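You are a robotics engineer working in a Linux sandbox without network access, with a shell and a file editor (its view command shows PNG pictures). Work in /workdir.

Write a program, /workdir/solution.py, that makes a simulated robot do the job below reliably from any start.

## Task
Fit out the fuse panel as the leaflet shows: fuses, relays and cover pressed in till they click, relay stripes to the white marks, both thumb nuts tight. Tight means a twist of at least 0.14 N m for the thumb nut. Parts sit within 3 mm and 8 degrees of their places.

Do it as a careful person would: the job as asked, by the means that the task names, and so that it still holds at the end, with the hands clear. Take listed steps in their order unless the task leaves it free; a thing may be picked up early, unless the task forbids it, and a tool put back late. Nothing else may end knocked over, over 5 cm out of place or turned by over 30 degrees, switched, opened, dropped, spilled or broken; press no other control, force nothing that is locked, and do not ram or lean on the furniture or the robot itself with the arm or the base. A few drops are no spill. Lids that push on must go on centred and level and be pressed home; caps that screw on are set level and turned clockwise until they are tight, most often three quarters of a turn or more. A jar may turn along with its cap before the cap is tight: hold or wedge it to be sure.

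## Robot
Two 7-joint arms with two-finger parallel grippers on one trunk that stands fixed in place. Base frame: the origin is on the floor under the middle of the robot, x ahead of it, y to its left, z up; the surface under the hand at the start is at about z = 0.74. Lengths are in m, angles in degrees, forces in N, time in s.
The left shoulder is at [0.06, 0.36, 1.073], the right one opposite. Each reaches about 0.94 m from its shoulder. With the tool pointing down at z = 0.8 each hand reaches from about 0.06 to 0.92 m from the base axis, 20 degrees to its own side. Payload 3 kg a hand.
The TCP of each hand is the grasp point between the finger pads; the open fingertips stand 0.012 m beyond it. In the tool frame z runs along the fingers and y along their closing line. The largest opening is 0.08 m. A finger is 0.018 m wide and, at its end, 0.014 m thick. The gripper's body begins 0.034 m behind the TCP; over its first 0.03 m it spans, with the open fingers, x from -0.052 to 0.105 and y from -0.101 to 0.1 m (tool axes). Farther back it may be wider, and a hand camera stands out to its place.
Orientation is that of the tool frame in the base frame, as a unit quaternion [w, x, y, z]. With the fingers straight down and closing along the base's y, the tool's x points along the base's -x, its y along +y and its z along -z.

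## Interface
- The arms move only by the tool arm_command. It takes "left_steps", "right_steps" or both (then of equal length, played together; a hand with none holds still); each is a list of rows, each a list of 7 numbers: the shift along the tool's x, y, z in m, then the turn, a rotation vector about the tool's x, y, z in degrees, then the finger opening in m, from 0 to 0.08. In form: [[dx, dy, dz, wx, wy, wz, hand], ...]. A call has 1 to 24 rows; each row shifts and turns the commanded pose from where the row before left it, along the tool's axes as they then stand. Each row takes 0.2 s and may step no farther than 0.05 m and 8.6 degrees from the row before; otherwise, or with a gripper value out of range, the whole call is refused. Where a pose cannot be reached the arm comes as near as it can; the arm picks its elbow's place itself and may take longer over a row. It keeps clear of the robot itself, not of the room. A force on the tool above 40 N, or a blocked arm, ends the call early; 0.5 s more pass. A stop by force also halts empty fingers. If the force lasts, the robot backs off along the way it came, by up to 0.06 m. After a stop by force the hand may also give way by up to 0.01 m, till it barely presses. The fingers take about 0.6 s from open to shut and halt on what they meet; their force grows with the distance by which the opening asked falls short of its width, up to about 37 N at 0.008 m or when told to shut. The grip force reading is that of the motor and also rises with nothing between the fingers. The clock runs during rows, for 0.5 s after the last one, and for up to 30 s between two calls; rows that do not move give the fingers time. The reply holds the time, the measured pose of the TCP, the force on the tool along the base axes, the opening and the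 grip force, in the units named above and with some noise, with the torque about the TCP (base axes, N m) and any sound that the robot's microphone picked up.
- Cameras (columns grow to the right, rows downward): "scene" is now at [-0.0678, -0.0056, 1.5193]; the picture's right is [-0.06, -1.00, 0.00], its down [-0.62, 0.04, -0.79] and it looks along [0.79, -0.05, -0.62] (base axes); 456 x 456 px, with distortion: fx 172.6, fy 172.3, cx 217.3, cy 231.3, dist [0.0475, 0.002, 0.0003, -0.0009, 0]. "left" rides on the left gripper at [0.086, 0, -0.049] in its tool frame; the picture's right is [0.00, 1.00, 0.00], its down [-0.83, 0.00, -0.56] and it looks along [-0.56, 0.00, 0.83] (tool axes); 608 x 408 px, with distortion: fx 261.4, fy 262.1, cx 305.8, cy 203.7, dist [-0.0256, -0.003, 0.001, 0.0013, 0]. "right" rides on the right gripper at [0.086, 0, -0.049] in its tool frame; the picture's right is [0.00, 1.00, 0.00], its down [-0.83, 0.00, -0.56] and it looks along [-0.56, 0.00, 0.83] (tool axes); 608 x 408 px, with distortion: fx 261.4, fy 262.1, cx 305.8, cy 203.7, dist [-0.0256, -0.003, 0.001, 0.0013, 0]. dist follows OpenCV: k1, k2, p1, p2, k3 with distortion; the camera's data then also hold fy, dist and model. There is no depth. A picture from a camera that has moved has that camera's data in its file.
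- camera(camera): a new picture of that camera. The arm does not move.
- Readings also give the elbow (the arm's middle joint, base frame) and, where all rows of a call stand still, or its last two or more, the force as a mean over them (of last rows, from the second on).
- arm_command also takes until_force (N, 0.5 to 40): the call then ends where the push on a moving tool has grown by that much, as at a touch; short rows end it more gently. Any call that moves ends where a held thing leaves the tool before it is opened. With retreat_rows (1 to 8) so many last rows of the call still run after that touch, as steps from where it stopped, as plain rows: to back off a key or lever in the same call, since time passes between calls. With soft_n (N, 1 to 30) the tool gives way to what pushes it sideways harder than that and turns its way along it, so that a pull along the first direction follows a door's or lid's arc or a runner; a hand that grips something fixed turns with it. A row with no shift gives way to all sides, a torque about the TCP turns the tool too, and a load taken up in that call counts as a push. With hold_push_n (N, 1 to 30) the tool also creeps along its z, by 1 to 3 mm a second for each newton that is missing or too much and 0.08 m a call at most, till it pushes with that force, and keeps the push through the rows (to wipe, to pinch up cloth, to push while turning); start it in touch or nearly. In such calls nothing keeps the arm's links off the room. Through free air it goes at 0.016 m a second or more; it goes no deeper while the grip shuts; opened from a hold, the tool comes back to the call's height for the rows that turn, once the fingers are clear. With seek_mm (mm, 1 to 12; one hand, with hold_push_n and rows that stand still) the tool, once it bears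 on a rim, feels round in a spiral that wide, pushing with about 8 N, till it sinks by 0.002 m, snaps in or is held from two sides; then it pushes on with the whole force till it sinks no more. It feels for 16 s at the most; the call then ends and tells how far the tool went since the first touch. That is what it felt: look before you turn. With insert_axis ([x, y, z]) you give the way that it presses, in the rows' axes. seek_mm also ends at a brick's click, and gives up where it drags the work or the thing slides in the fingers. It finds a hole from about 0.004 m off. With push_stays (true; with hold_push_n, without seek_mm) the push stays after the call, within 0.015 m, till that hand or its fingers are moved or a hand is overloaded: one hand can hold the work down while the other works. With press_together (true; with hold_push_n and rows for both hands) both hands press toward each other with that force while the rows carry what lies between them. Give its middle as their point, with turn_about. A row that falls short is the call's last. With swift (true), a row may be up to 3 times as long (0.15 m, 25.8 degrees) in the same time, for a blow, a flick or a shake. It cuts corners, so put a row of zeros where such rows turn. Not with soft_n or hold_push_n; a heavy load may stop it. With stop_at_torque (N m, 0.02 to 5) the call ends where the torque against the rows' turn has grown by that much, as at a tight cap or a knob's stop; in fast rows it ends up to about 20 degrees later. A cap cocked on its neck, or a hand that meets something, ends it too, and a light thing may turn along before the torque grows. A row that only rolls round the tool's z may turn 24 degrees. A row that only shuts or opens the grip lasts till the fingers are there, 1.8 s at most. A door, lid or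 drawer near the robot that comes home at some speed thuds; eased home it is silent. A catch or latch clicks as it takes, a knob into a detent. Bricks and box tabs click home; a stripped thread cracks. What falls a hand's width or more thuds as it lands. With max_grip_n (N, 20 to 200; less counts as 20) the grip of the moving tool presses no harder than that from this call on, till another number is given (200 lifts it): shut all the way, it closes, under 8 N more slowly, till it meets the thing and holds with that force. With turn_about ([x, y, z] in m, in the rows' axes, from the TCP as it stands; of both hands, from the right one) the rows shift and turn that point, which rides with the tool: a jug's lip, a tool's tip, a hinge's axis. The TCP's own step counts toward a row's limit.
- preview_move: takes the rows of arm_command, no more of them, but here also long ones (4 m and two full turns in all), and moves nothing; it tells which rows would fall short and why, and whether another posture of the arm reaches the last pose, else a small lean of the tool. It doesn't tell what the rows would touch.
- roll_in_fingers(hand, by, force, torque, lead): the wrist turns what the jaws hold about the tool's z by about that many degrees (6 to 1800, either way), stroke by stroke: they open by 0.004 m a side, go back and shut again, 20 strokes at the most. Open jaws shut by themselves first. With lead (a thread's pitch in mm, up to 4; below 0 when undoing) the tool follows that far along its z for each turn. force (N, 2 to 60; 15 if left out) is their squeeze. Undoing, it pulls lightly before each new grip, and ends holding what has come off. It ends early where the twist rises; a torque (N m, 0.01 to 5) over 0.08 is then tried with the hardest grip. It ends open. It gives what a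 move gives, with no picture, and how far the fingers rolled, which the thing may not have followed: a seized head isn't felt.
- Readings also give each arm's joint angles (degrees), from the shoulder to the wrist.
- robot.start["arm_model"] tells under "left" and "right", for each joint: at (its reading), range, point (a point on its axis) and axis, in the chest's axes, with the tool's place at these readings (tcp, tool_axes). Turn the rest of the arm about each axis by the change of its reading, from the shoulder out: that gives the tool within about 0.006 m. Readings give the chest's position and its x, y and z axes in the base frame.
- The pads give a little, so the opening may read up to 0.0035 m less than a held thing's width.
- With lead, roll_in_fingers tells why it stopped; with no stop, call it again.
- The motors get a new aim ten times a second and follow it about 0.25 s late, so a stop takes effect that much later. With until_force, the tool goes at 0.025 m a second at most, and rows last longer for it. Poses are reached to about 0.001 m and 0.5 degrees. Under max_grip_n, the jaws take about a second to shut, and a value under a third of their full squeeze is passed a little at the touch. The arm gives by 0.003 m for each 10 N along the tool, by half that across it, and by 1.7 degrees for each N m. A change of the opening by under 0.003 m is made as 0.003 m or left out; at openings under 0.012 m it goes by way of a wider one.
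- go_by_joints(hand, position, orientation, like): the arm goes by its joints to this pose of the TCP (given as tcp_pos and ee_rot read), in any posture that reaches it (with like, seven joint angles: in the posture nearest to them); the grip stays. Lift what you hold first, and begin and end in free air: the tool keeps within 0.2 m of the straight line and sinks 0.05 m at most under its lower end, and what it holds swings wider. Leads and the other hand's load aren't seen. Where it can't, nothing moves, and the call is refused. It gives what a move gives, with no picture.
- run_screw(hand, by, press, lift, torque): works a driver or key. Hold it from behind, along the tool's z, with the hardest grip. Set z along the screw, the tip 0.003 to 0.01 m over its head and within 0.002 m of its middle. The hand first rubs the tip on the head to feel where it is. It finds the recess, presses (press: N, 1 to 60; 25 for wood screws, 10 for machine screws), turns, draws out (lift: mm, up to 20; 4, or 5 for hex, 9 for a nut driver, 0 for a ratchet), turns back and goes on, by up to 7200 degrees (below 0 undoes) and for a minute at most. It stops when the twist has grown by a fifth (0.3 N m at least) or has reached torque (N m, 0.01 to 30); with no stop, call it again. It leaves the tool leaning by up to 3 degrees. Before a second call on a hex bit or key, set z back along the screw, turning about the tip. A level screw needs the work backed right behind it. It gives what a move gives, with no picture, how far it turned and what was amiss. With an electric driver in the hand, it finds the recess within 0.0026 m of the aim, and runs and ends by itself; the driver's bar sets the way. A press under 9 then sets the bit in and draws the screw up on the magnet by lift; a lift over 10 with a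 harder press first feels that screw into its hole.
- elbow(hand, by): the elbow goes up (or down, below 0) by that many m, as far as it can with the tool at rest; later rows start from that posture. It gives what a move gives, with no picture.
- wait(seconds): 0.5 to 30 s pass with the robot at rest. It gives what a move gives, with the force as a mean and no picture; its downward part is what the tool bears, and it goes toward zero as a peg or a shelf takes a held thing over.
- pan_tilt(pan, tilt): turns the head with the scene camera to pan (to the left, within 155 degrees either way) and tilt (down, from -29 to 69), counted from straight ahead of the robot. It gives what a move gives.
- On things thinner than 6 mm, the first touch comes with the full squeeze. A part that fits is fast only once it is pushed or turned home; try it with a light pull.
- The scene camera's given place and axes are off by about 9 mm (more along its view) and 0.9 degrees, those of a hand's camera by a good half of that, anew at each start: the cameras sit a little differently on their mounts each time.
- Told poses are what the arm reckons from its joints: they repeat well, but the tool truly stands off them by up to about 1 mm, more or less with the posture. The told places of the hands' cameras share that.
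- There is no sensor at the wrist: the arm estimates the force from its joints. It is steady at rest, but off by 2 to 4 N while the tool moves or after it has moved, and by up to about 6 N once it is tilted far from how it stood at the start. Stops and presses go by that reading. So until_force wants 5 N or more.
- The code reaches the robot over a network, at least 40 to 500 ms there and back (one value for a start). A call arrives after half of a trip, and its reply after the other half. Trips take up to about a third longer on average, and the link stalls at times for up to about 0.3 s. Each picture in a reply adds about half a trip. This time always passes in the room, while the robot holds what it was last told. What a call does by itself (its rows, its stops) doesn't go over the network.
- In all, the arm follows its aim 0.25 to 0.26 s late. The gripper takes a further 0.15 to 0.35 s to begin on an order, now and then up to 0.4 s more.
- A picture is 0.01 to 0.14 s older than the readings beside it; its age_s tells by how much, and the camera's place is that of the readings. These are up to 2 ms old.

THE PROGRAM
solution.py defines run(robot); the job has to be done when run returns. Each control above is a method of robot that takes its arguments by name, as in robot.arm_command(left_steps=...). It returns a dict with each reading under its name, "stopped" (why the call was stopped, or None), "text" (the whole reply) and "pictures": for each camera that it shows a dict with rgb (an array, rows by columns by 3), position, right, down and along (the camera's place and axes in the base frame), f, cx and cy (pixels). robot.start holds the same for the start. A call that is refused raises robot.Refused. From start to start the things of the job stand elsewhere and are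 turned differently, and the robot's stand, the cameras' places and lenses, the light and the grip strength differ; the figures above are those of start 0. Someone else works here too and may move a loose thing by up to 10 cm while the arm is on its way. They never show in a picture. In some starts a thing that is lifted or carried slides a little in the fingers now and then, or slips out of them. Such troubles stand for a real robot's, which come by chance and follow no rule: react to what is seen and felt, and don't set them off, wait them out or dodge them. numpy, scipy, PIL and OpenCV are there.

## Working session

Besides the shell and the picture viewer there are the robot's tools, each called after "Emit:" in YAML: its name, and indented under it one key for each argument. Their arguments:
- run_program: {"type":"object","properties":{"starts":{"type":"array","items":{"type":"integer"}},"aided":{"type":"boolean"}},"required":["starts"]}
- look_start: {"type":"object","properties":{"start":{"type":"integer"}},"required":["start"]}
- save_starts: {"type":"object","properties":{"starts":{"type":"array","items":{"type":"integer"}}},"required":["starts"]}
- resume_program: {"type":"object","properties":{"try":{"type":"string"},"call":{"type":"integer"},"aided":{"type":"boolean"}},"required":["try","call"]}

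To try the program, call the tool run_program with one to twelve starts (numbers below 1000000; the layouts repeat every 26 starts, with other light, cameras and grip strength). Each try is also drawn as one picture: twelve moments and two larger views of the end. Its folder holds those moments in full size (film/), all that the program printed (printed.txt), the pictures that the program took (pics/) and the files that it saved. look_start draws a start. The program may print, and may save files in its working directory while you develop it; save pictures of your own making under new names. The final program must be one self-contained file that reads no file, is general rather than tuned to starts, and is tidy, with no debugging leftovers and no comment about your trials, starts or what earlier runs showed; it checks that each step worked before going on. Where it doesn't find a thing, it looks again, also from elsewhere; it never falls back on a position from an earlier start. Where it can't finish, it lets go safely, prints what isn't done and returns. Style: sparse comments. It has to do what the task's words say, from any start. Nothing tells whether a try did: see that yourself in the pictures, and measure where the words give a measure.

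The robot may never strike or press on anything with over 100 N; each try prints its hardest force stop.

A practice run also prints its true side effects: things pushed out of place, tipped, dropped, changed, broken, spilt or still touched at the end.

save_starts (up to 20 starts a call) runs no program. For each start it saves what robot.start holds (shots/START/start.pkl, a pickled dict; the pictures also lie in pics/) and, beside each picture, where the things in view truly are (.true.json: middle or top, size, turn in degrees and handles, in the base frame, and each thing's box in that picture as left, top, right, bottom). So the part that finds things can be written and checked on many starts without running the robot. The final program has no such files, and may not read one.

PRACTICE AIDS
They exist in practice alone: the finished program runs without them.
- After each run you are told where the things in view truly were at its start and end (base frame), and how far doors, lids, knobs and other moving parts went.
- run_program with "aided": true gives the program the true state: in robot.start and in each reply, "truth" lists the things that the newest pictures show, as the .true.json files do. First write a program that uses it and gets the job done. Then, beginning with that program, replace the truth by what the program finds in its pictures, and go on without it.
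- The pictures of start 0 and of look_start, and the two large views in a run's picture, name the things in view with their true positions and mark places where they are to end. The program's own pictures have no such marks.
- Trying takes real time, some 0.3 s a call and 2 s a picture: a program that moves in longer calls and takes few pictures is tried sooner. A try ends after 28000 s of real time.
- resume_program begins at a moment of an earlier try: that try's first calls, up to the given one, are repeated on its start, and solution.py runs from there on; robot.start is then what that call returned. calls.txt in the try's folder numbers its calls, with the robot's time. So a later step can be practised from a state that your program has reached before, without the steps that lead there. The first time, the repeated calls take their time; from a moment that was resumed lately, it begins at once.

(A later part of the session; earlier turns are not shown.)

```bash
cd /workdir; cat src/g_job.py
```

```text
# ---------------------------------------------------------------- the job

TABLE = 0.74
CRUISE = 0.88
FINGERTIP = 12.3 * MM
GIVE = 0.7 * MM  # of the arm, for each newton
NUT_WIDTH = 19.5 * MM
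THREAD = 2200  # degrees that run a nut down its stud, with some to spare
MEETING = np.array([0.48, 0, 0.87])
# Camera shots for the left arm, mirrored for the right: x, y, distance, yaw, pitch.
WIDE_SHOTS = [[(0.54, 0.14, 0.36, 0, -20), (0.62, 0.42, 0.36, 0, -20), (0.76, 0.27, 0.33, -90, -25)],
              [(0.42, 0.12, 0.32, -40, -15), (0.50, 0.45, 0.34, 30, -15), (0.80, 0.42, 0.32, -20, -10)],
              [(0.40, 0.30, 0.34, -90, -25), (0.66, 0.55, 0.34, 60, -15), (0.78, 0.10, 0.32, -70, -20)]]
PANEL_SHOTS = [(0.26, -100, 8), (0.28, -150, -30), (0.26, 10, 8)]
NUDGES = np.array([(0, 0, 0), (1, 0, 0), (-1, 0, 0), (0, 0.6, 0), (0, -0.6, 0), (2, 0, 0), (-2, 0, 0),
                   (0.5, 0.6, 0), (-0.5, -0.6, 0), (0.5, -0.6, 0), (-0.5, 0.6, 0)])


class Job:
    def __init__(self, robot):
        state, self.sounds = dict(robot.start), set()
        self.arms = [Arm(robot, side, state, self.sounds) for side in ('left', 'right')]
        self.bench = Bench(None, TABLE)
        self.planner = Planner(self.bench, self.arms)
        self.todo, self.failed_grips, self.surveys = list(SEATS), [], 0

    def other(self, arm):
        return self.arms[arm is self.arms[0]]

    # -------- moving

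    def travel(self, arm, goal):
        """Through free air, by way of greater heights and the parking place if need be."""
        def lifted(pose, level):
            return shift(max(level - spot(pose)[2], 0) * Z) @ pose

        distance, angle = apart(arm.pose, goal)
        if distance < 0.03 and angle < 12:
            return self.go(arm, goal)
        for start, end, detour in ((0, 0, 0), (CRUISE, 0, 0), (0, CRUISE, 0), (CRUISE, CRUISE, 0),
                                   (CRUISE, CRUISE + 0.06, 0), (CRUISE, CRUISE, 1), (CRUISE + 0.06, CRUISE + 0.06, 1)):
            first, stops = lifted(arm.pose, start), [self.parking(arm)] * detour + [lifted(goal, end)]
            postures, strain = arm.chain.solve(np.array(stops))
            setting_out = arm.chain.descend(first[None], arm.joints[None], 8)[0]
            if np.isfinite(strain).all() and self.planner.clear_swing(arm, np.vstack([setting_out, postures])):
                self.go(arm, first)
                if all(arm.swing(stop, posture) for stop, posture in zip(stops, postures)):
                    return self.go(arm, goal)
                self.check_load(arm)
                arm.chain.refused += [goal] * (detour and start > CRUISE)
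        raise Setback('no free way for the arm')

    def go(self, arm, goal):
        """Straight through free air; slowly and by feel if that is downward."""
        wary = {'until_force': 15} if spot(goal)[2] < arm.height - 5 * MM else {}
        stopped = apart(arm.pose, goal)[0] > 2 * MM and arm.move(goal, **wary)
        self.check_load(arm)
        if stopped:
            raise Setback('the hand met something on its way')

    def check_load(self, arm):
        if arm.load and not arm.holds():
            guess = arm.pose @ arm.load.pose
            guess[2, 3] = self.bench.floor(spot(guess)) + 0.028
            self.bench.loose.append(Part(arm.load.kind, guess))
            arm.load = None
            raise Setback('it slipped out of the fingers')

    @staticmethod
    def parking(arm):
        return shift([0.42, 0.42 * arm.sign, 1.02]) @ downward()

    def park(self, arm):
        if apart(arm.pose, self.parking(arm))[0] > 0.01:
            self.travel(arm, self.parking(arm))

    def bring(self, arm, goal):
        self.park(self.other(arm))
        self.travel(arm, goal)

    # -------- looking

    def shoot(self, shots):
        """Pictures from those of the shots (point, distance, yaw, pitch) that the arms can get to."""
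        views = []
        for arm in self.arms:
            for point, distance, yaw, pitch in shots(arm.sign):
                with contextlib.suppress(Setback):
                    self.bring(arm, aimed(arm, np.array(point), distance, yaw * arm.sign, pitch))
                    views.append(arm.look())
        return views

    def survey(self):
        """Look the table over, from other places each time, and take stock."""
        bench, shots = self.bench, WIDE_SHOTS[self.surveys % len(WIDE_SHOTS)]
        self.surveys += 1
        if bench.panel is not None and shots is not WIDE_SHOTS[0]:
            shots = shots + WIDE_SHOTS[0]
        for arm in self.arms:
            arm.grip(0.08)
        views = self.shoot(lambda side: [((x, y * side, TABLE), *rest) for x, y, *rest in shots])
        panel = bench.panel
        if panel is None:
            for arm in self.arms:
                arm.camera.balance(views)
            panel, clarity = Overhead(views, TABLE, cell=0.005).locate(PANEL_MARKS, 0, span(40, 2.5))
            if clarity < 0.2:
                raise Setback('the panel was not found')
        views += self.shoot(lambda side: [(carry(panel, [0.05, -0.03, 0.02]), *shot) for shot in PANEL_SHOTS])
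        if bench.panel is None:
            bench.panel = calibrate(views, panel)
            bench.table = bench.panel[2, 3]
        bench.find_stands(views)
        bench.take_stock(views, [seat.kind for seat in self.todo])

    def inspect(self, part):
        """A close look from two sides; the part as it is found there or nearby, else None."""
        bench, kind = self.bench, part.kind
        for _ in range(3):
            distance = 0.25 if kind is FUSE_COVER or part.merit == 0 else 0.175
            arm, poses = self.planner.lookouts(spot(part.pose), distance)
            views = []
            for pose in poses:
                self.bring(arm, pose)
                if arm.width < 0.07:
                    arm.grip(0.08)
                views.append(arm.look())
            bench.forget(part)
            seen = bench.identify(views, kind, part.pose)
            if part.merit >= LIKELY and apart(seen.pose, part.pose)[0] < 4 * MM:
                seen.merit += 0.2  # it bears out what was known
            if seen.merit < LIKELY or bench.known(seen):
                overhead = Overhead(views, bench.table, bench.leaflet, centre=spot(part.pose), half=(0.2, 0.2))
                things = bench.search(views, overhead, kind, 1, bench.fixtures())
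                seen = max((thing for thing in things if not bench.known(thing)), key=lambda thing: thing.merit,
                           default=seen)
                if seen.merit < LIKELY or bench.known(seen):
                    return None
            if part.merit and apart(seen.pose, part.pose)[0] < 0.025:
                bench.loose.append(seen)
                return seen
            part = seen

    def find(self, kind):
        """A part of the kind, first any that is on the panel or has got away; looks round if one is missing."""
        bench, needed = self.bench, sum(seat.kind is kind for seat in self.todo)
        for surveys in range(4):
            for part in sorted(bench.of_kind(kind), key=lambda p: (not bench.raised(p), p.merit > 0, -p.merit)):
                with contextlib.suppress(Setback):
                    if (surveys or len(bench.of_kind(kind)) >= needed) and (seen := self.inspect(part)):
                        return seen
            if surveys < 3:
                self.survey()
        raise LookupError

    def measure(self, arm, trust=0.25):
        """See how the load sits in the fingers."""
        view = arm.look()
        self.check_load(arm)
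        seen = find_held(view, arm.load, trust)
        if seen.merit > 0.1:
            arm.load = seen
        return view

    # -------- handling

    def take(self, part, seat=None):
        """The arm that holds the part squarely; None if the part or a neighbour had to be moved first."""
        grasp = self.planner.grasp(part, seat, self.failed_grips)
        score = grasp.score if grasp else HOPELESS
        if score < 0 and (blocker := self.planner.blocker(part)):
            return self.put_aside(blocker)
        if score < -1.5 and (plan := self.planner.slide(part, score)):
            return self.drag(part, *plan)
        if grasp is None:
            raise Setback('there is no room to grip it')
        arm = self.pick(part, grasp)
        return self.lay_down(arm) if grasp.askew else arm

    def drag(self, part, way, arm, tool):
        """Slide the part along under the fingertips."""
        self.bring(arm, shift(HOVER * Z) @ tool)
        arm.grip(0)
        self.go(arm, shift(0.014 * Z) @ tool)
        arm.rise(-0.02, step=0.003, until_force=6)
        arm.rise(-0.003)
        arm.move(shift(way) @ arm.pose, step=0.004, until_force=18)
        part.pose = shift((spot(arm.pose) - spot(tool)) * [1, 1, 0]) @ part.pose
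        arm.rise(HOVER)

    def reach_down(self, arm, tool, part):
        """Fingers down around the part, a little to one side or another if they land on something."""
        asides = tool @ shift(np.array([X, -X, Y, -Y]) * 2.2 * MM)
        for goal in [tool, *asides[np.argsort(-self.planner.room(asides, arm.opening, part))[:3]]]:
            if goal is not tool:
                arm.move(goal @ shift((spot(inverse(goal) @ arm.pose)[2] - 0.005) * Z))
            if not arm.move(goal, step=0.004, until_force=8):
                arm.move(goal)
            if abs(spot(inverse(goal) @ arm.pose)[2]) < 3.5 * MM:
                return True
        return False

    def pick(self, part, grasp):
        bench, arm, tool = self.bench, grasp.arm, grasp.tool
        self.failed_grips.append(tool)
        self.bring(arm, tool @ shift(-HOVER * Z))
        arm.grip(grasp.opening)
        seen = follow(arm.look(), part, bench.fixtures(), bench.handicap(part))
        if seen is None:
            raise Setback('it has moved')
        tool = shift(spot(seen.pose) - spot(part.pose)) @ tool
        self.go(arm, tool @ shift(-0.025 * Z))
        if not self.reach_down(arm, tool, part):
            self.go(arm, tool @ shift(-HOVER * Z))
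            raise Setback('the fingers met something on their way down')
        held = shift((spot(inverse(arm.pose) @ tool)) * [1, 0, 1]) @ grasp.load.pose
        arm.grip(0, max_grip_n=20 if end_on(held) else 200)
        if not 0.6 * grasp.load.width < arm.width < grasp.load.width + 5 * MM:
            arm.grip(grasp.opening)
            self.go(arm, tool @ shift(-HOVER * Z))
            part.merit = 0
            raise Setback('the jaws missed it')
        bench.forget(part)
        arm.load = Part(part.kind, held, width=arm.width + MM)
        if arm.rise(0.014, step=0.004, until_force=25) and arm.holds():
            self.release(arm, grasp.opening - arm.width)
            raise Setback('it is stuck')
        self.go(arm, shift(0.02 * Z) @ arm.pose @ shift(-0.02 * Z))
        self.failed_grips.pop()
        return arm

    def release(self, arm, clearance, height=0.05):
        """Let go and draw back; the part counts as loose till it is known to be fitted."""
        load, arm.load = arm.load, None
        part = Part(load.kind, arm.pose @ load.pose, SURE)
        self.bench.loose.append(part)
        arm.grip(load.width + clearance)
        arm.rise(height, step=0.015)
        return part

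    def lay_down(self, arm):
        tool = self.planner.siding(arm)
        self.bring(arm, shift(0.05 * Z) @ tool)
        self.go(arm, shift(0.012 * Z) @ tool)
        arm.move(tool, step=0.003, until_force=7)
        self.check_load(arm)
        self.release(arm, 0.02)

    def hand_over(self, giver):
        """The two hands meet in a V with the load at its foot; the other one takes the head."""
        taker, relative = self.other(giver), handover(giver.load)
        spread = degrees_from(relative[2, 2])
        stance = turn(X, -giver.sign * (spread / 2 - 4)) @ downward(-90 * giver.sign)
        self.bring(giver, shift(MEETING + (spread - 98) * 0.8 * MM * Z) @ stance)
        self.measure(giver)
        relative = handover(giver.load)
        if relative is None:
            return giver
        goal, load = giver.pose @ relative, giver.load
        taker.grip(load.width + 0.018)
        self.travel(taker, goal @ shift(-0.07 * Z))
        try:
            self.go(taker, goal @ shift(-0.018 * Z))
            taker.move(goal, step=0.004, until_force=8)
            self.check_load(giver)
            if apart(taker.pose, goal)[0] > 3 * MM:
                raise Setback('the hands did not meet')
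            held = inverse(taker.pose) @ giver.pose @ load.pose
            taker.grip(0, max_grip_n=200)
            if abs(taker.width + MM - load.width) > 4 * MM:
                raise Setback('the other hand missed it')
        except Setback:
            taker.grip(load.width + 0.018)
            taker.move(goal @ shift(-0.08 * Z))
            raise
        held[1, 3] = 0
        giver.load, taker.load = None, Part(load.kind, held, width=taker.width + MM)
        giver.grip(load.width + 0.016)
        giver.move(giver.pose @ shift(-0.08 * Z))
        self.park(giver)
        self.measure(taker)
        return taker

    # -------- fitting

    def way_left(self, arm, seat):
        return (arm.pose @ arm.load.pose - self.bench.panel @ seat.pose)[2, 3]

    def offers(self, arm, seat):
        """Lower the load onto its seat, feeling about; yields at each touch in its mouth."""
        bench = self.bench
        for nudge in NUDGES * seat.play:
            seating = self.planner.seating(arm, arm.load, seat)
            if seating is None:
                raise Setback('it sits badly in the fingers')
            self.bring(arm, shift((seat.entry + 0.016) * Z) @ seating @ inverse(arm.load.pose))
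            view = self.measure(arm)
            if apart(seating, arm.pose @ arm.load.pose)[1] > 10:
                continue
            offset = panel_offset(view, bench.panel, bench.fixtures() + arm.load.boxes.at(view.tool))
            home = shift(offset) @ seating @ inverse(arm.load.pose) @ shift(nudge)
            if not arm.settle(shift((seat.entry + 0.004) * Z) @ home):
                arm.rise(-seat.entry - 0.006, step=0.003, until_force=7)
            self.check_load(arm)
            if self.way_left(arm, seat) < seat.mouth:
                yield
            if arm.rise(0.02, step=0.004, until_force=25) and arm.holds():
                self.release(arm, 0.009)
                raise Setback('it is stuck')
        raise Setback('it did not go onto its seat')

    def prod(self, arm, seat, force):
        """Press on the part with shut fingertips; how far it stands off the height of its place."""
        top = self.bench.panel @ seat.pose @ shift(-seat.kind.half[2] * Z)
        tool = shift(spot(top) + FINGERTIP * Z) @ downward(heading(-arm.pose[:3, 0]))
        arm.grip(0)
        self.go(arm, shift(0.016 * Z) @ tool)
        arm.rise(-0.022 - GIVE * force, step=0.003, until_force=force)
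        height = arm.height - spot(tool)[2]
        arm.rise(0.05)
        return height

    def press_home(self, arm, seat):
        """A relay has to click, for on its side it is just as tall; other parts may pass by their height."""
        height = self.prod(arm, seat, 8 if seat.kind is MAIN_LINK else 34)
        if 'click' not in self.sounds and (seat.kind.family == 'relay' or abs(height) > 2 * MM):
            raise Setback('it did not go home')

    def press_in(self, arm, seat):
        def pressed(force):
            """Whether it clicks, or at least goes on in."""
            if 'click' not in self.sounds:
                arm.rise(-0.011 - GIVE * force, step=0.002, until_force=force)
            if 'click' not in self.sounds:
                self.measure(arm, trust=0.12)
            return 'click' in self.sounds or self.way_left(arm, seat) < 0.65 * seat.mouth

        self.sounds.discard('click')
        for _ in self.offers(arm, seat):
            if pressed(24) and pressed(34):
                break
        part = self.release(arm, 0.009)
        if 'click' not in self.sounds:
            self.press_home(arm, seat)
        return part

    def lay_link(self, arm, seat):
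        next(self.offers(arm, seat))
        part = self.release(arm, 0.012, 0.035)
        self.press_home(arm, seat)
        return part

    def screw_on(self, arm, seat):
        """Turn the nut onto its stud till it stands a light pull, then run it down."""
        for _ in self.offers(arm, seat):
            centre = spot(arm.load.pose)
            axis = carry(arm.pose, centre)
            arm.roll(min(arm.free_roll(arm.joints)[1], 270), 12, hold_push_n=5, turn_about=[*centre[:2], 0])
            self.check_load(arm)
            start = arm.height
            arm.rise(0.009, step=0.002, until_force=7)
            if arm.height - start < 5 * MM:
                part = self.release(arm, 0.008, 0)
                self.screw_down(arm, seat, axis)
                return part

    def screw_down(self, arm, seat, axis):
        """Strokes with a light grip, which slips on a seated nut; then slow ones with the full grip, by torque."""
        def stroke(squeeze, degrees, step, **options):
            """A fresh hold and a turn; how far it went, and whether it was stopped."""
            arm.roll(-min(arm.free_roll(arm.joints)[0], degrees + 5), 22)
            arm.move(shift(centre) @ downward(heading(-arm.pose[:3, 0])))
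            arm.grip(0, max_grip_n=squeeze)
            start, holding = arm.pose, abs(arm.width - NUT_WIDTH) < 4 * MM
            stopped = holding and arm.roll(min(arm.free_roll(arm.joints)[1], degrees), step, **options)
            arm.grip(NUT_WIDTH + 0.009)
            if not holding:
                arm.rise(0.04)
                raise Setback('the nut is not on its stud')
            return (heading((inverse(start) @ arm.pose)[:3, 0]) + 10) % 360 - 10, stopped

        centre = np.r_[axis[:2], spot(self.bench.panel @ seat.pose)[2] + 7 * MM]
        turned = 0
        for _ in range(20):
            turned += stroke(24, 280, 14)[0]
            if turned > THREAD and all(stroke(200, 30, 2.5, stop_at_torque=0.24)[1] for _ in range(2)):
                arm.rise(0.04)
                if abs(self.prod(arm, seat, 7)) < 2 * MM:
                    return
                arm.grip(NUT_WIDTH + 0.009)
        raise Setback('it did not screw down tight')

    def stand_over(self, seat):
        arm, tool = self.planner.stance(seat)
        self.bring(arm, shift(HOVER * Z) @ tool)
        return arm

    def finish(self, seat):
        """Press or screw home a part that is thought to stand on its seat already; whether that worked."""
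        bench = self.bench
        for part in bench.of_kind(seat.kind):
            if seat.bears(inverse(bench.panel) @ part.pose):
                with contextlib.suppress(Setback):
                    arm = self.stand_over(seat)
                    if seat.kind is THUMB_NUT:
                        self.prod(arm, seat, 7)
                        arm.grip(NUT_WIDTH + 0.009)
                        self.screw_down(arm, seat, spot(bench.panel @ seat.pose))
                    else:
                        self.press_home(arm, seat)
                    bench.forget(part)
                    return True
        return False

    def fit(self, seat):
        if self.finish(seat):
            return True
        planner, part = self.planner, self.find(seat.kind)
        if self.finish(seat):
            return True
        arm = self.take(part, seat)
        if arm is None:
            return False
        if planner.seating(arm, arm.load, seat) is None and planner.can_finish(arm, arm.load, seat):
            arm = self.hand_over(arm)
        if planner.seating(arm, arm.load, seat) is None:
            self.lay_down(arm)
            return False
        fitting = {MAIN_LINK: self.lay_link, THUMB_NUT: self.screw_on}.get(seat.kind, self.press_in)
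        self.bench.forget(fitting(arm, seat))
        return True

    def recheck(self):
        """Feel which of the fitted parts has come out again."""
        for seat in SEATS:
            if seat not in self.todo and seat.kind.family in ('fuse', 'relay'):
                with contextlib.suppress(Setback):
                    if self.prod(self.stand_over(seat), seat, 34) < -2 * MM:
                        self.todo.append(seat)
        self.sounds.clear()
        self.take_note()

    def take_note(self):
        self.todo.sort(key=SEATS.index)
        self.bench.fitted = [Part(seat.kind, self.bench.panel @ seat.pose) for seat in SEATS if seat not in self.todo]

    def fit_next(self):
        if 'pop' in self.sounds:
            self.recheck()
        if not self.fit(self.todo[0]):
            return False
        self.todo, self.failed_grips = self.todo[1:], []
        self.sounds.discard('click')
        self.take_note()
        return True

    def put_aside(self, part):
        if (part := self.inspect(part)) and (arm := self.take(part)):
            self.lay_down(arm)

    def make_room(self):
        """Move a part that could not be reached later; whether there is none left."""
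        part = next(filter(self.planner.crowded, self.bench.loose), None)
        if part:
            self.put_aside(part)
        return part is None

    def stand_down(self):
        """Put down what is held and take the hands away."""
        for arm in sorted(self.arms, key=lambda arm: arm.load is not None):
            with contextlib.suppress(Setback):
                self.check_load(arm)
                if arm.load:
                    self.lay_down(arm)
            with contextlib.suppress(Setback):
                self.park(arm)

    def persist(self, step, attempts):
        """Try the step till it reports success."""
        for _ in range(attempts):
            try:
                if step() is not False:
                    return True
            except Setback:
                self.stand_down()
        return False

    def carry_out(self):
        if not self.persist(self.survey, 3):
            return
        self.persist(self.make_room, 14)
        while self.todo:
            if not self.persist(self.fit_next, 14):
                return


def run(robot):
    job = Job(robot)
    with contextlib.suppress(LookupError):
        job.carry_out()
    job.stand_down()
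    print('Not done: ' + ', '.join(seat.name for seat in job.todo) if job.todo else 'The panel is fitted out.')
```

```bash
cd /workdir; cat src/e_find.py
```

```text
# ---------------------------------------------------------------- finding parts

CUBE = frame(Rotation.create_group('O').as_matrix())
LYING, ON_EDGE, UPRIGHT = turn(Y, 90), turn(X, 90), turn(X, 180)
LEVEL = np.array([0.01, 0.01, 0.004, 4, 4, 25])
RESTING = np.array([0.01, 0.01, 0.0003, 0.2, 0.2, 25])
FREE = np.array([0.01, 0.01, 0.01, 20, 20, 25])
STEADY = np.array([0.0005, 0.0003, 0.0005, 0.3, 0.5, 0.3])
SLIDING = np.array([0.005, 0.0003, 0.004, 0.4, 10, 0.4])
DOUBTFUL, LIKELY, SURE = 0.25, 0.4, 0.65


class Kind:
    """A sort of part.

    rests, yaws: the ways it can lie. twins: turns that leave its body looking alike.
    alike: turns that leave it fitting. downs: its axes that may point down when it is put aside.
    grips: frames with y along a line that the jaws can close on, and the half size of what they meet.
    """

    def __init__(self, name, shape, rests, yaws, twins, alike, downs, grips):
        self.name, self.family, self.shape = name, name.split()[-1], shape
        self.twins, self.alike = np.reshape(twins, (-1, 4, 4)), np.reshape(alike, (-1, 4, 4))
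        self.downs, self.grips = np.array(downs), [(face, np.array(half)) for face, half in grips]
        self.body = Shape(shape.pieces[0], pitch=10 if self.family == 'cover' else 5)
        self.paint, self.half = shape.pieces[0].paint.split()[-1], shape.pieces[0].half
        self.rests = np.array([turn(Z, yaw) @ rest for rest in rests for yaw in yaws])
        self.off_centre = -0.022 if self.family == 'cover' else 0  # keeps its end in the camera's view
        self.usual = {'fuse': 1.15, 'relay': 0.7, 'nut': 0.75}.get(self.family, 0.55)
        self.height = -carry(rests[0], shape.corners)[:, 2].min()


def plug_grips(shape):
    x, y, z = shape.pieces[0].half
    return [(np.eye(4), (x, y, z)), (turn(Z, 90), (y, x, z)), (ON_EDGE, (x, z, y))]


def fuse(colour):
    shape = fuse_shape('shaded ' + colour if 'shaded ' + colour in PAINTS else colour)
    return Kind(colour + ' fuse', shape, [LYING, ON_EDGE, UPRIGHT], range(0, 180, 30), turn(X, [0, 90, 180, 270]),
                turn(Z, [0, 180]), [X, -X],
                plug_grips(shape) + [(shift(5.9 * MM * Z) @ ON_EDGE, (0.0022, 0.0169, 0.0077))])


def relay(colour):
    shape = relay_shape('glossy black' if colour == 'black' else colour)
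    kind = Kind(colour + ' relay', shape, [LYING, turn(Y, 65), turn(Y, 115)], np.arange(0, 180, 22.5), CUBE,
                np.eye(4), [X, -X, Y, -Y], plug_grips(shape))
    if colour == 'black':  # among dark things only its blades and stripe give it away
        shape.areas[shape.face_owner > 0] *= 3
        kind.body, kind.usual, kind.rests = shape, 1.0, np.vstack([kind.rests, turn(Z, 180) @ kind.rests])
    return kind


FUSES = {colour: fuse(colour) for colour in ('green', 'yellow', 'orange', 'blue', 'red')}
RELAYS = {colour: relay(colour) for colour in ('black', 'blue', 'brown')}
THUMB_NUT = Kind('thumb nut', NUT, [UPRIGHT, LYING], range(0, 360, 30), turn(X, [0, 180]),
                 turn(Z, np.arange(0, 360, 20)), [Z],
                 [(turn(Z, yaw), (0.006, 0.0102, 0.0045)) for yaw in range(0, 180, 20)]
                 + [(shift(2 * MM * Z) @ ON_EDGE, (0.006, 0.0065, 0.006))])
THUMB_NUT.body = NUT
MAIN_LINK = Kind('copper link', LINK, [UPRIGHT], [0], np.eye(4), turn(Z, [0, 180]), [Z],
                 [(np.eye(4), LINK.pieces[0].half)])
FUSE_COVER = Kind('fuse cover', COVER, [UPRIGHT], [0], np.eye(4), turn(Z, [0, 180]), [Z],
                  [(np.eye(4), COVER.pieces[0].half)])


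class Part:
    """A part on the table; or, with the width that it is gripped by, in the frame of the tool that holds it."""

    def __init__(self, kind, pose, merit=0.0, width=0.0):
        self.kind, self.pose, self.merit, self.width = kind, pose, merit, width

    @property
    def boxes(self):
        return self.kind.shape.boxes.at(self.pose)

    def clashes(self, boxes):
        """Whether its core reaches into the boxes."""
        return boxes.clearance(carry(self.pose, grid(*[[-0.6, 0, 0.6]] * 3) * self.kind.half)).min() < -MM


def best_views(views, point, screens, count=4):
    ring = point + grid([-0.008, 0.008], [-0.008, 0.008], [0.003])
    worth = [view.sees(ring, screens).mean() ** 2 * unit(spot(view.pose) - point)[2] / view.grain(point)
             for view in views]
    return [views[i] for i in np.argsort(worth)[::-1][:count] if worth[i] > 0.25 * max(worth)]


def focus(views, kind, paint, point, floor, screens):
    """The point near this one at which the paint gathers in all the views."""
    points = grid(point[0] + span(0.015, 0.003), point[1] + span(0.015, 0.003),
                  floor + kind.height + np.arange(0, 0.031, 0.003))
    ball = grid(*[span(0.0081, 0.004)] * 2, [0])
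    ball = ball[length(ball) < 0.01]
    agreement = -2 * (points[:, 2] - floor) - 0.5 * ramp(screens.clearance(points) / kind.half.min(), 0.8, 0)
    for view in views:
        cloud = points[:, None] + 1.4 * ball @ view.pose[:3, :3].T
        agreement += view.paint(paint, cloud).mean(1) / len(views)
    return points[agreement.argmax()]


def laid_flat(poses, shape, floor):
    """The poses tipped onto their lowest face and set on the floor."""
    axes = poses[np.arange(len(poses)), :3, np.abs(poses[:, 2, :3]).argmax(1)]
    lean = np.cross(axes * np.sign(axes[:, 2:]), Z)
    poses = frame((spin(unit(lean) * np.arcsin(length(lean))[:, None]) @ poses)[:, :3, :3], spot(poses))
    return shift((floor - carry(poses, shape.corners)[..., 2].min(1))[:, None] * Z) @ poses


def refine(views, kind, poses, slack, screens, floor):
    """Fit the body, then choose between the turns that leave it looking alike and fit the whole."""
    def fitted(shape, poses, reaches, count):
        if slack is RESTING:
            poses = laid_flat(poses, shape, floor)
        poses = poses[np.argsort(-rate(views, shape, poses, screens))[:count]]
        poses = align(views, shape, poses, slack, np.array(reaches) * MM, screens, floor=floor)
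        merits = rate(views, shape, poses, screens)
        return Part(kind, poses[merits.argmax()], merits.max() / kind.usual)

    return fitted(kind.shape, fitted(kind.body, poses, [5, 4, 3, 2, 1.5], 6).pose @ kind.twins, [3, 2, 1.5, 1], 5)


def identify(views, kind, guess, floor, screens):
    """The part of this kind that best explains the views near the guessed pose."""
    screens = screens.near(spot(guess), 0.12)
    views = best_views(views, spot(guess), screens)
    if not views:
        return Part(kind, guess, -1)
    if kind.family in ('link', 'cover'):
        poses = shift(grid([-4, 0, 4], [-4, 0, 4], [0]) * MM) @ guess
    else:
        centres = [focus(views, kind, paint, spot(guess), floor, screens) for paint in {kind.paint, kind.shape.paints[0]}]
        poses = np.vstack([*shift(np.unique(centres, axis=0))[:, None] @ kind.rests, guess[None]])
    poses = align(views, kind.body, poses, LEVEL, np.array([6, 5, 4]) * MM, screens, floor=floor)
    poses = poses[np.argsort(-rate(views, kind.body, poses, screens))[:6]]
    flat = refine(views, kind, poses, RESTING, screens, floor)
    leaning = refine(views, kind, poses, FREE, screens, floor)
    propped = screens.clearance(carry(leaning.pose, kind.shape.points)).min() < 3 * MM
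    leaning.merit -= 0.08 if propped else 0.22
    return max(flat, leaning, key=lambda part: part.merit)


def follow(view, part, screens, handicap):
    """The part as one more view shows it, at the height it is known to have; None if it has left its place."""
    shape, screens = part.kind.shape, screens.near(spot(part.pose), 0.12)
    pose = align([view], shape, part.pose, [0.002, 0.002, 0.0003, 1, 1, 2], np.array([2.5, 2, 1.5, 1]) * MM, screens)
    merit = rate([view], shape, pose, screens)[0] / part.kind.usual + handicap
    shown = view.sees(carry(part.pose, shape.face_points), screens).mean()
    return Part(part.kind, pose[0], merit) if merit > 0.3 * part.merit * shown - 0.05 else None


def find_held(view, load, trust):
    """The load's pose in the tool's frame; it counts as having slid if that fits the view better by the trust."""
    def fitted(poses, slack, reaches):
        return align([view], shape, poses, slack, np.array(reaches) * MM, axes=view.tool)

    shape, expected = load.kind.shape, view.tool @ load.pose
    slid = view.tool @ shift(grid([-5, 0, 5], [0], [-4, 0, 4]) * MM) @ load.pose
    slid = fitted(slid, SLIDING, [3, 2.5, 2, 1.5])
    slid = slid[np.argsort(-rate([view], shape, slid))[:2]]
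    if load.kind.family == 'relay':
        slid = np.vstack([slid[0] @ CUBE, slid[1] @ turn(Z, [0, 90, 180, 270])])
    poses = np.vstack([fitted(expected, STEADY, [2.5, 2, 1.5, 1, 0.7]), fitted(slid, SLIDING, [1.5, 1, 0.7, 0.7])])
    merits = rate([view], shape, poses) / load.kind.usual
    merits[1:] -= trust + 0.008 * np.minimum(degrees_from(poses[1:, :3, 2] @ expected[:3, 2]), 15)
    return Part(load.kind, inverse(view.tool) @ poses[merits.argmax()], merits.max(), load.width)


def brightness(views, points):
    seen = np.array([view.frames(points) for view in views])
    light = np.array([view.sample(view.hsv(), points)[..., 2] for view in views])
    return ((light * seen).sum(0) + 0.07) / (seen.sum(0) + 0.1)


def find_leaflet(views, panel):
    """By its two dark drawings, then by where its print lies still between the views."""
    patches = [grid([0], np.r_[-178:-90:20], [30, 45, 60]), grid([0], np.r_[-35:50:20], [30, 45, 60]),
               np.vstack([grid([0], [-198, -78, -62, 72], [25, 45, 65]), grid([0], np.r_[-180:50:40], [9])])]
    poses = panel @ shift(grid(0.23 + span(0.1, 0.007), span(0.3, 0.007), [0]))
    levels = [brightness(views, carry(poses @ SLOPE, patch * MM)).mean(1) for patch in patches]
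    steps = grid(span(0.018, 0.002), [0], span(8, 1))
    poses = poses[(levels[2] - np.maximum(*levels[:2])).argmax()] @ shift(steps * X) @ turn(Z, steps[:, 2])
    points = carry(poses @ SLOPE, grid([0], np.r_[-195:195:5], np.r_[15:150:6]) * MM)
    prints = np.array([view.sample(view.rgb[..., 1] - cv2.blur(view.rgb[..., 1], (15, 15)), points)
                       * view.frames(points) for view in views])
    pose = poses[((prints.sum(0) ** 2).sum(1) / (prints ** 2).sum((0, 2))).argmax()]
    spots = grid([0], np.r_[-202:74:2], np.r_[15:80:3]) * MM
    ink = ramp(brightness(views, carry(pose @ SLOPE, spots)), 0.6, 0.4) + 1e-9
    return pose @ shift(np.clip(ink @ spots[:, 1] / ink.sum() + 0.0685, -0.008, 0.008) * Y)


class Bench:
    """What is known of the things on the table."""

    def __init__(self, panel, table):
        self.panel, self.table = panel, table
        self.stands, self.rest, self.leaflet = Boxes(), Boxes(), Boxes()
        self.loose, self.fitted = [], []

    def supports(self):
        return sum((part.boxes for part in self.fitted), (PANEL.boxes + LOOM).at(self.panel) + self.stands)

    def fixtures(self):
        return Boxes() if self.panel is None else self.supports() + self.leaflet

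    def obstacles(self, without=None):
        return sum((part.boxes for part in self.loose if part is not without), self.fixtures())

    def floor(self, point):
        """Height of the table, or of the top of the panel or link rest if the point is well over that."""
        ledges = boxes_of(PANEL.pieces[:2]).at(self.panel) + self.rest
        over = (np.abs(carry(ledges.back, point)) < ledges.halves[:, 0] - 0.004)[:, :2].all(1)
        return (spot(ledges.poses)[over, 2] + ledges.halves[over, 0, 2]).max(initial=self.table)

    def raised(self, part):
        return self.floor(spot(part.pose)) > self.table

    def handicap(self, part):
        """The merit that a black or clear part loses by lying on the dark panel."""
        return self.raised(part) * {'black': 0.2, 'glass': 0.6 * bool(self.fitted)}.get(part.kind.paint, 0)

    def identify(self, views, kind, guess):
        fixtures = self.fixtures()
        part = identify(views, kind, guess, self.floor(spot(guess)), fixtures)
        centre, solids = spot(part.pose), boxes_of([PANEL.pieces[0], PANEL.pieces[-1]]).at(self.panel)
        afloat = centre[2] > self.table + 0.03 and self.supports().clearance(centre) > 0.03
        buried = kind is not FUSE_COVER and (fixtures.clearance(centre) < -2 * MM
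                                             or any(part.clashes(other.boxes) for other in self.fitted))
        if (afloat or buried or part.clashes(self.stands)
                or (solids + self.leaflet).clearance(spot(part.boxes.poses)).min() < -2.5 * MM):
            part.merit = -1
        if kind.family == 'fuse' and (kind.paint != 'red' or LOOM.at(self.panel).clearance(centre) > 0.012):
            part.merit /= 0.65 + 0.35 * ramp(abs(part.pose[2, 0]), 0.2, 0.7)  # on its edge or end it shows less
        part.merit += self.handicap(part)
        if boxes_of([p for p in PANEL.pieces if p.paint == kind.paint]).at(self.panel).clearance(centre) < 0.012:
            part.merit -= 0.45
        return part

    def find_stands(self, views):
        overhead, self.stands = Overhead(views, self.table), Boxes()
        self.leaflet = LEAFLET.at(find_leaflet(views, self.panel))
        for shape in (FUSE_RACK, RELAY_RACK, LINK_REST):
            pose, _ = overhead.locate(shape.pieces[:1], 0, range(-90, 90, 5), self.fixtures())
            pose = align(best_views(views, spot(pose) + 0.02 * Z, Boxes()), shape, pose,
                         [0.01, 0.01, 1e-4, 0.01, 0.01, 5], np.array([6, 4, 2, 2]) * MM)[0]
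            self.stands += shape.boxes.at(pose)
        self.rest = LINK_REST.boxes.at(pose)

    def search(self, views, overhead, kind, count, fixtures):
        """Whatever might be a part of this kind."""
        parts = []
        if kind is FUSE_COVER:
            for height in (0.025, 0.025, 0.06):
                guess = overhead.locate(COVER.pieces, height - 0.02, range(-90, 90, 5), fixtures)[0]
                parts.append(self.identify(views, kind, guess @ shift(0.015 * Z) @ UPRIGHT))
                fixtures += COVER.boxes.at(guess)
            return parts
        if kind is MAIN_LINK:
            guesses = [overhead.locate(LINK.pieces[:1], height, range(-90, 90, 8), rim=0.007)[0]
                       for height in (0.0155, 0.0015, 0.031)]
        else:
            guesses = [shift(point) for height, spare in ((0.008, 4), (0.028, 2), (0.048, 1))
                       for point in overhead.blobs(kind.paint, height, fixtures)[:count + spare]]
        for guess in guesses:
            if all(length((spot(guess) - spot(part.pose))[:2]) > 0.02 for part in parts if part.merit > 0.7):
                parts.append(self.identify(views, kind, guess @ UPRIGHT))
        return parts

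    def take_stock(self, views, wanted):
        """Find the wanted parts afresh; where two are seen in one place, the surer one counts."""
        overhead, fixtures = Overhead(views, self.table, self.leaflet), self.fixtures()
        found = [part for kind, count in collections.Counter(wanted).items()
                 for part in self.search(views, overhead, kind, count, fixtures)]
        found += [Part(part.kind, part.pose, min(part.merit, LIKELY)) for part in self.loose]
        self.loose = []
        for part in sorted(found, key=lambda part: -part.merit):
            if part.merit > DOUBTFUL and not any(part.clashes(other.boxes) for other in self.loose):
                if part.merit > SURE or len(self.of_kind(part.kind)) < wanted.count(part.kind):
                    self.loose.append(part)

    def known(self, part):
        return any(part.clashes(other.boxes) for other in self.loose if other.merit > SURE)

    def forget(self, part):
        self.loose = [other for other in self.loose if other is not part]

    def of_kind(self, kind):
        return [part for part in self.loose if part.kind is kind]
```

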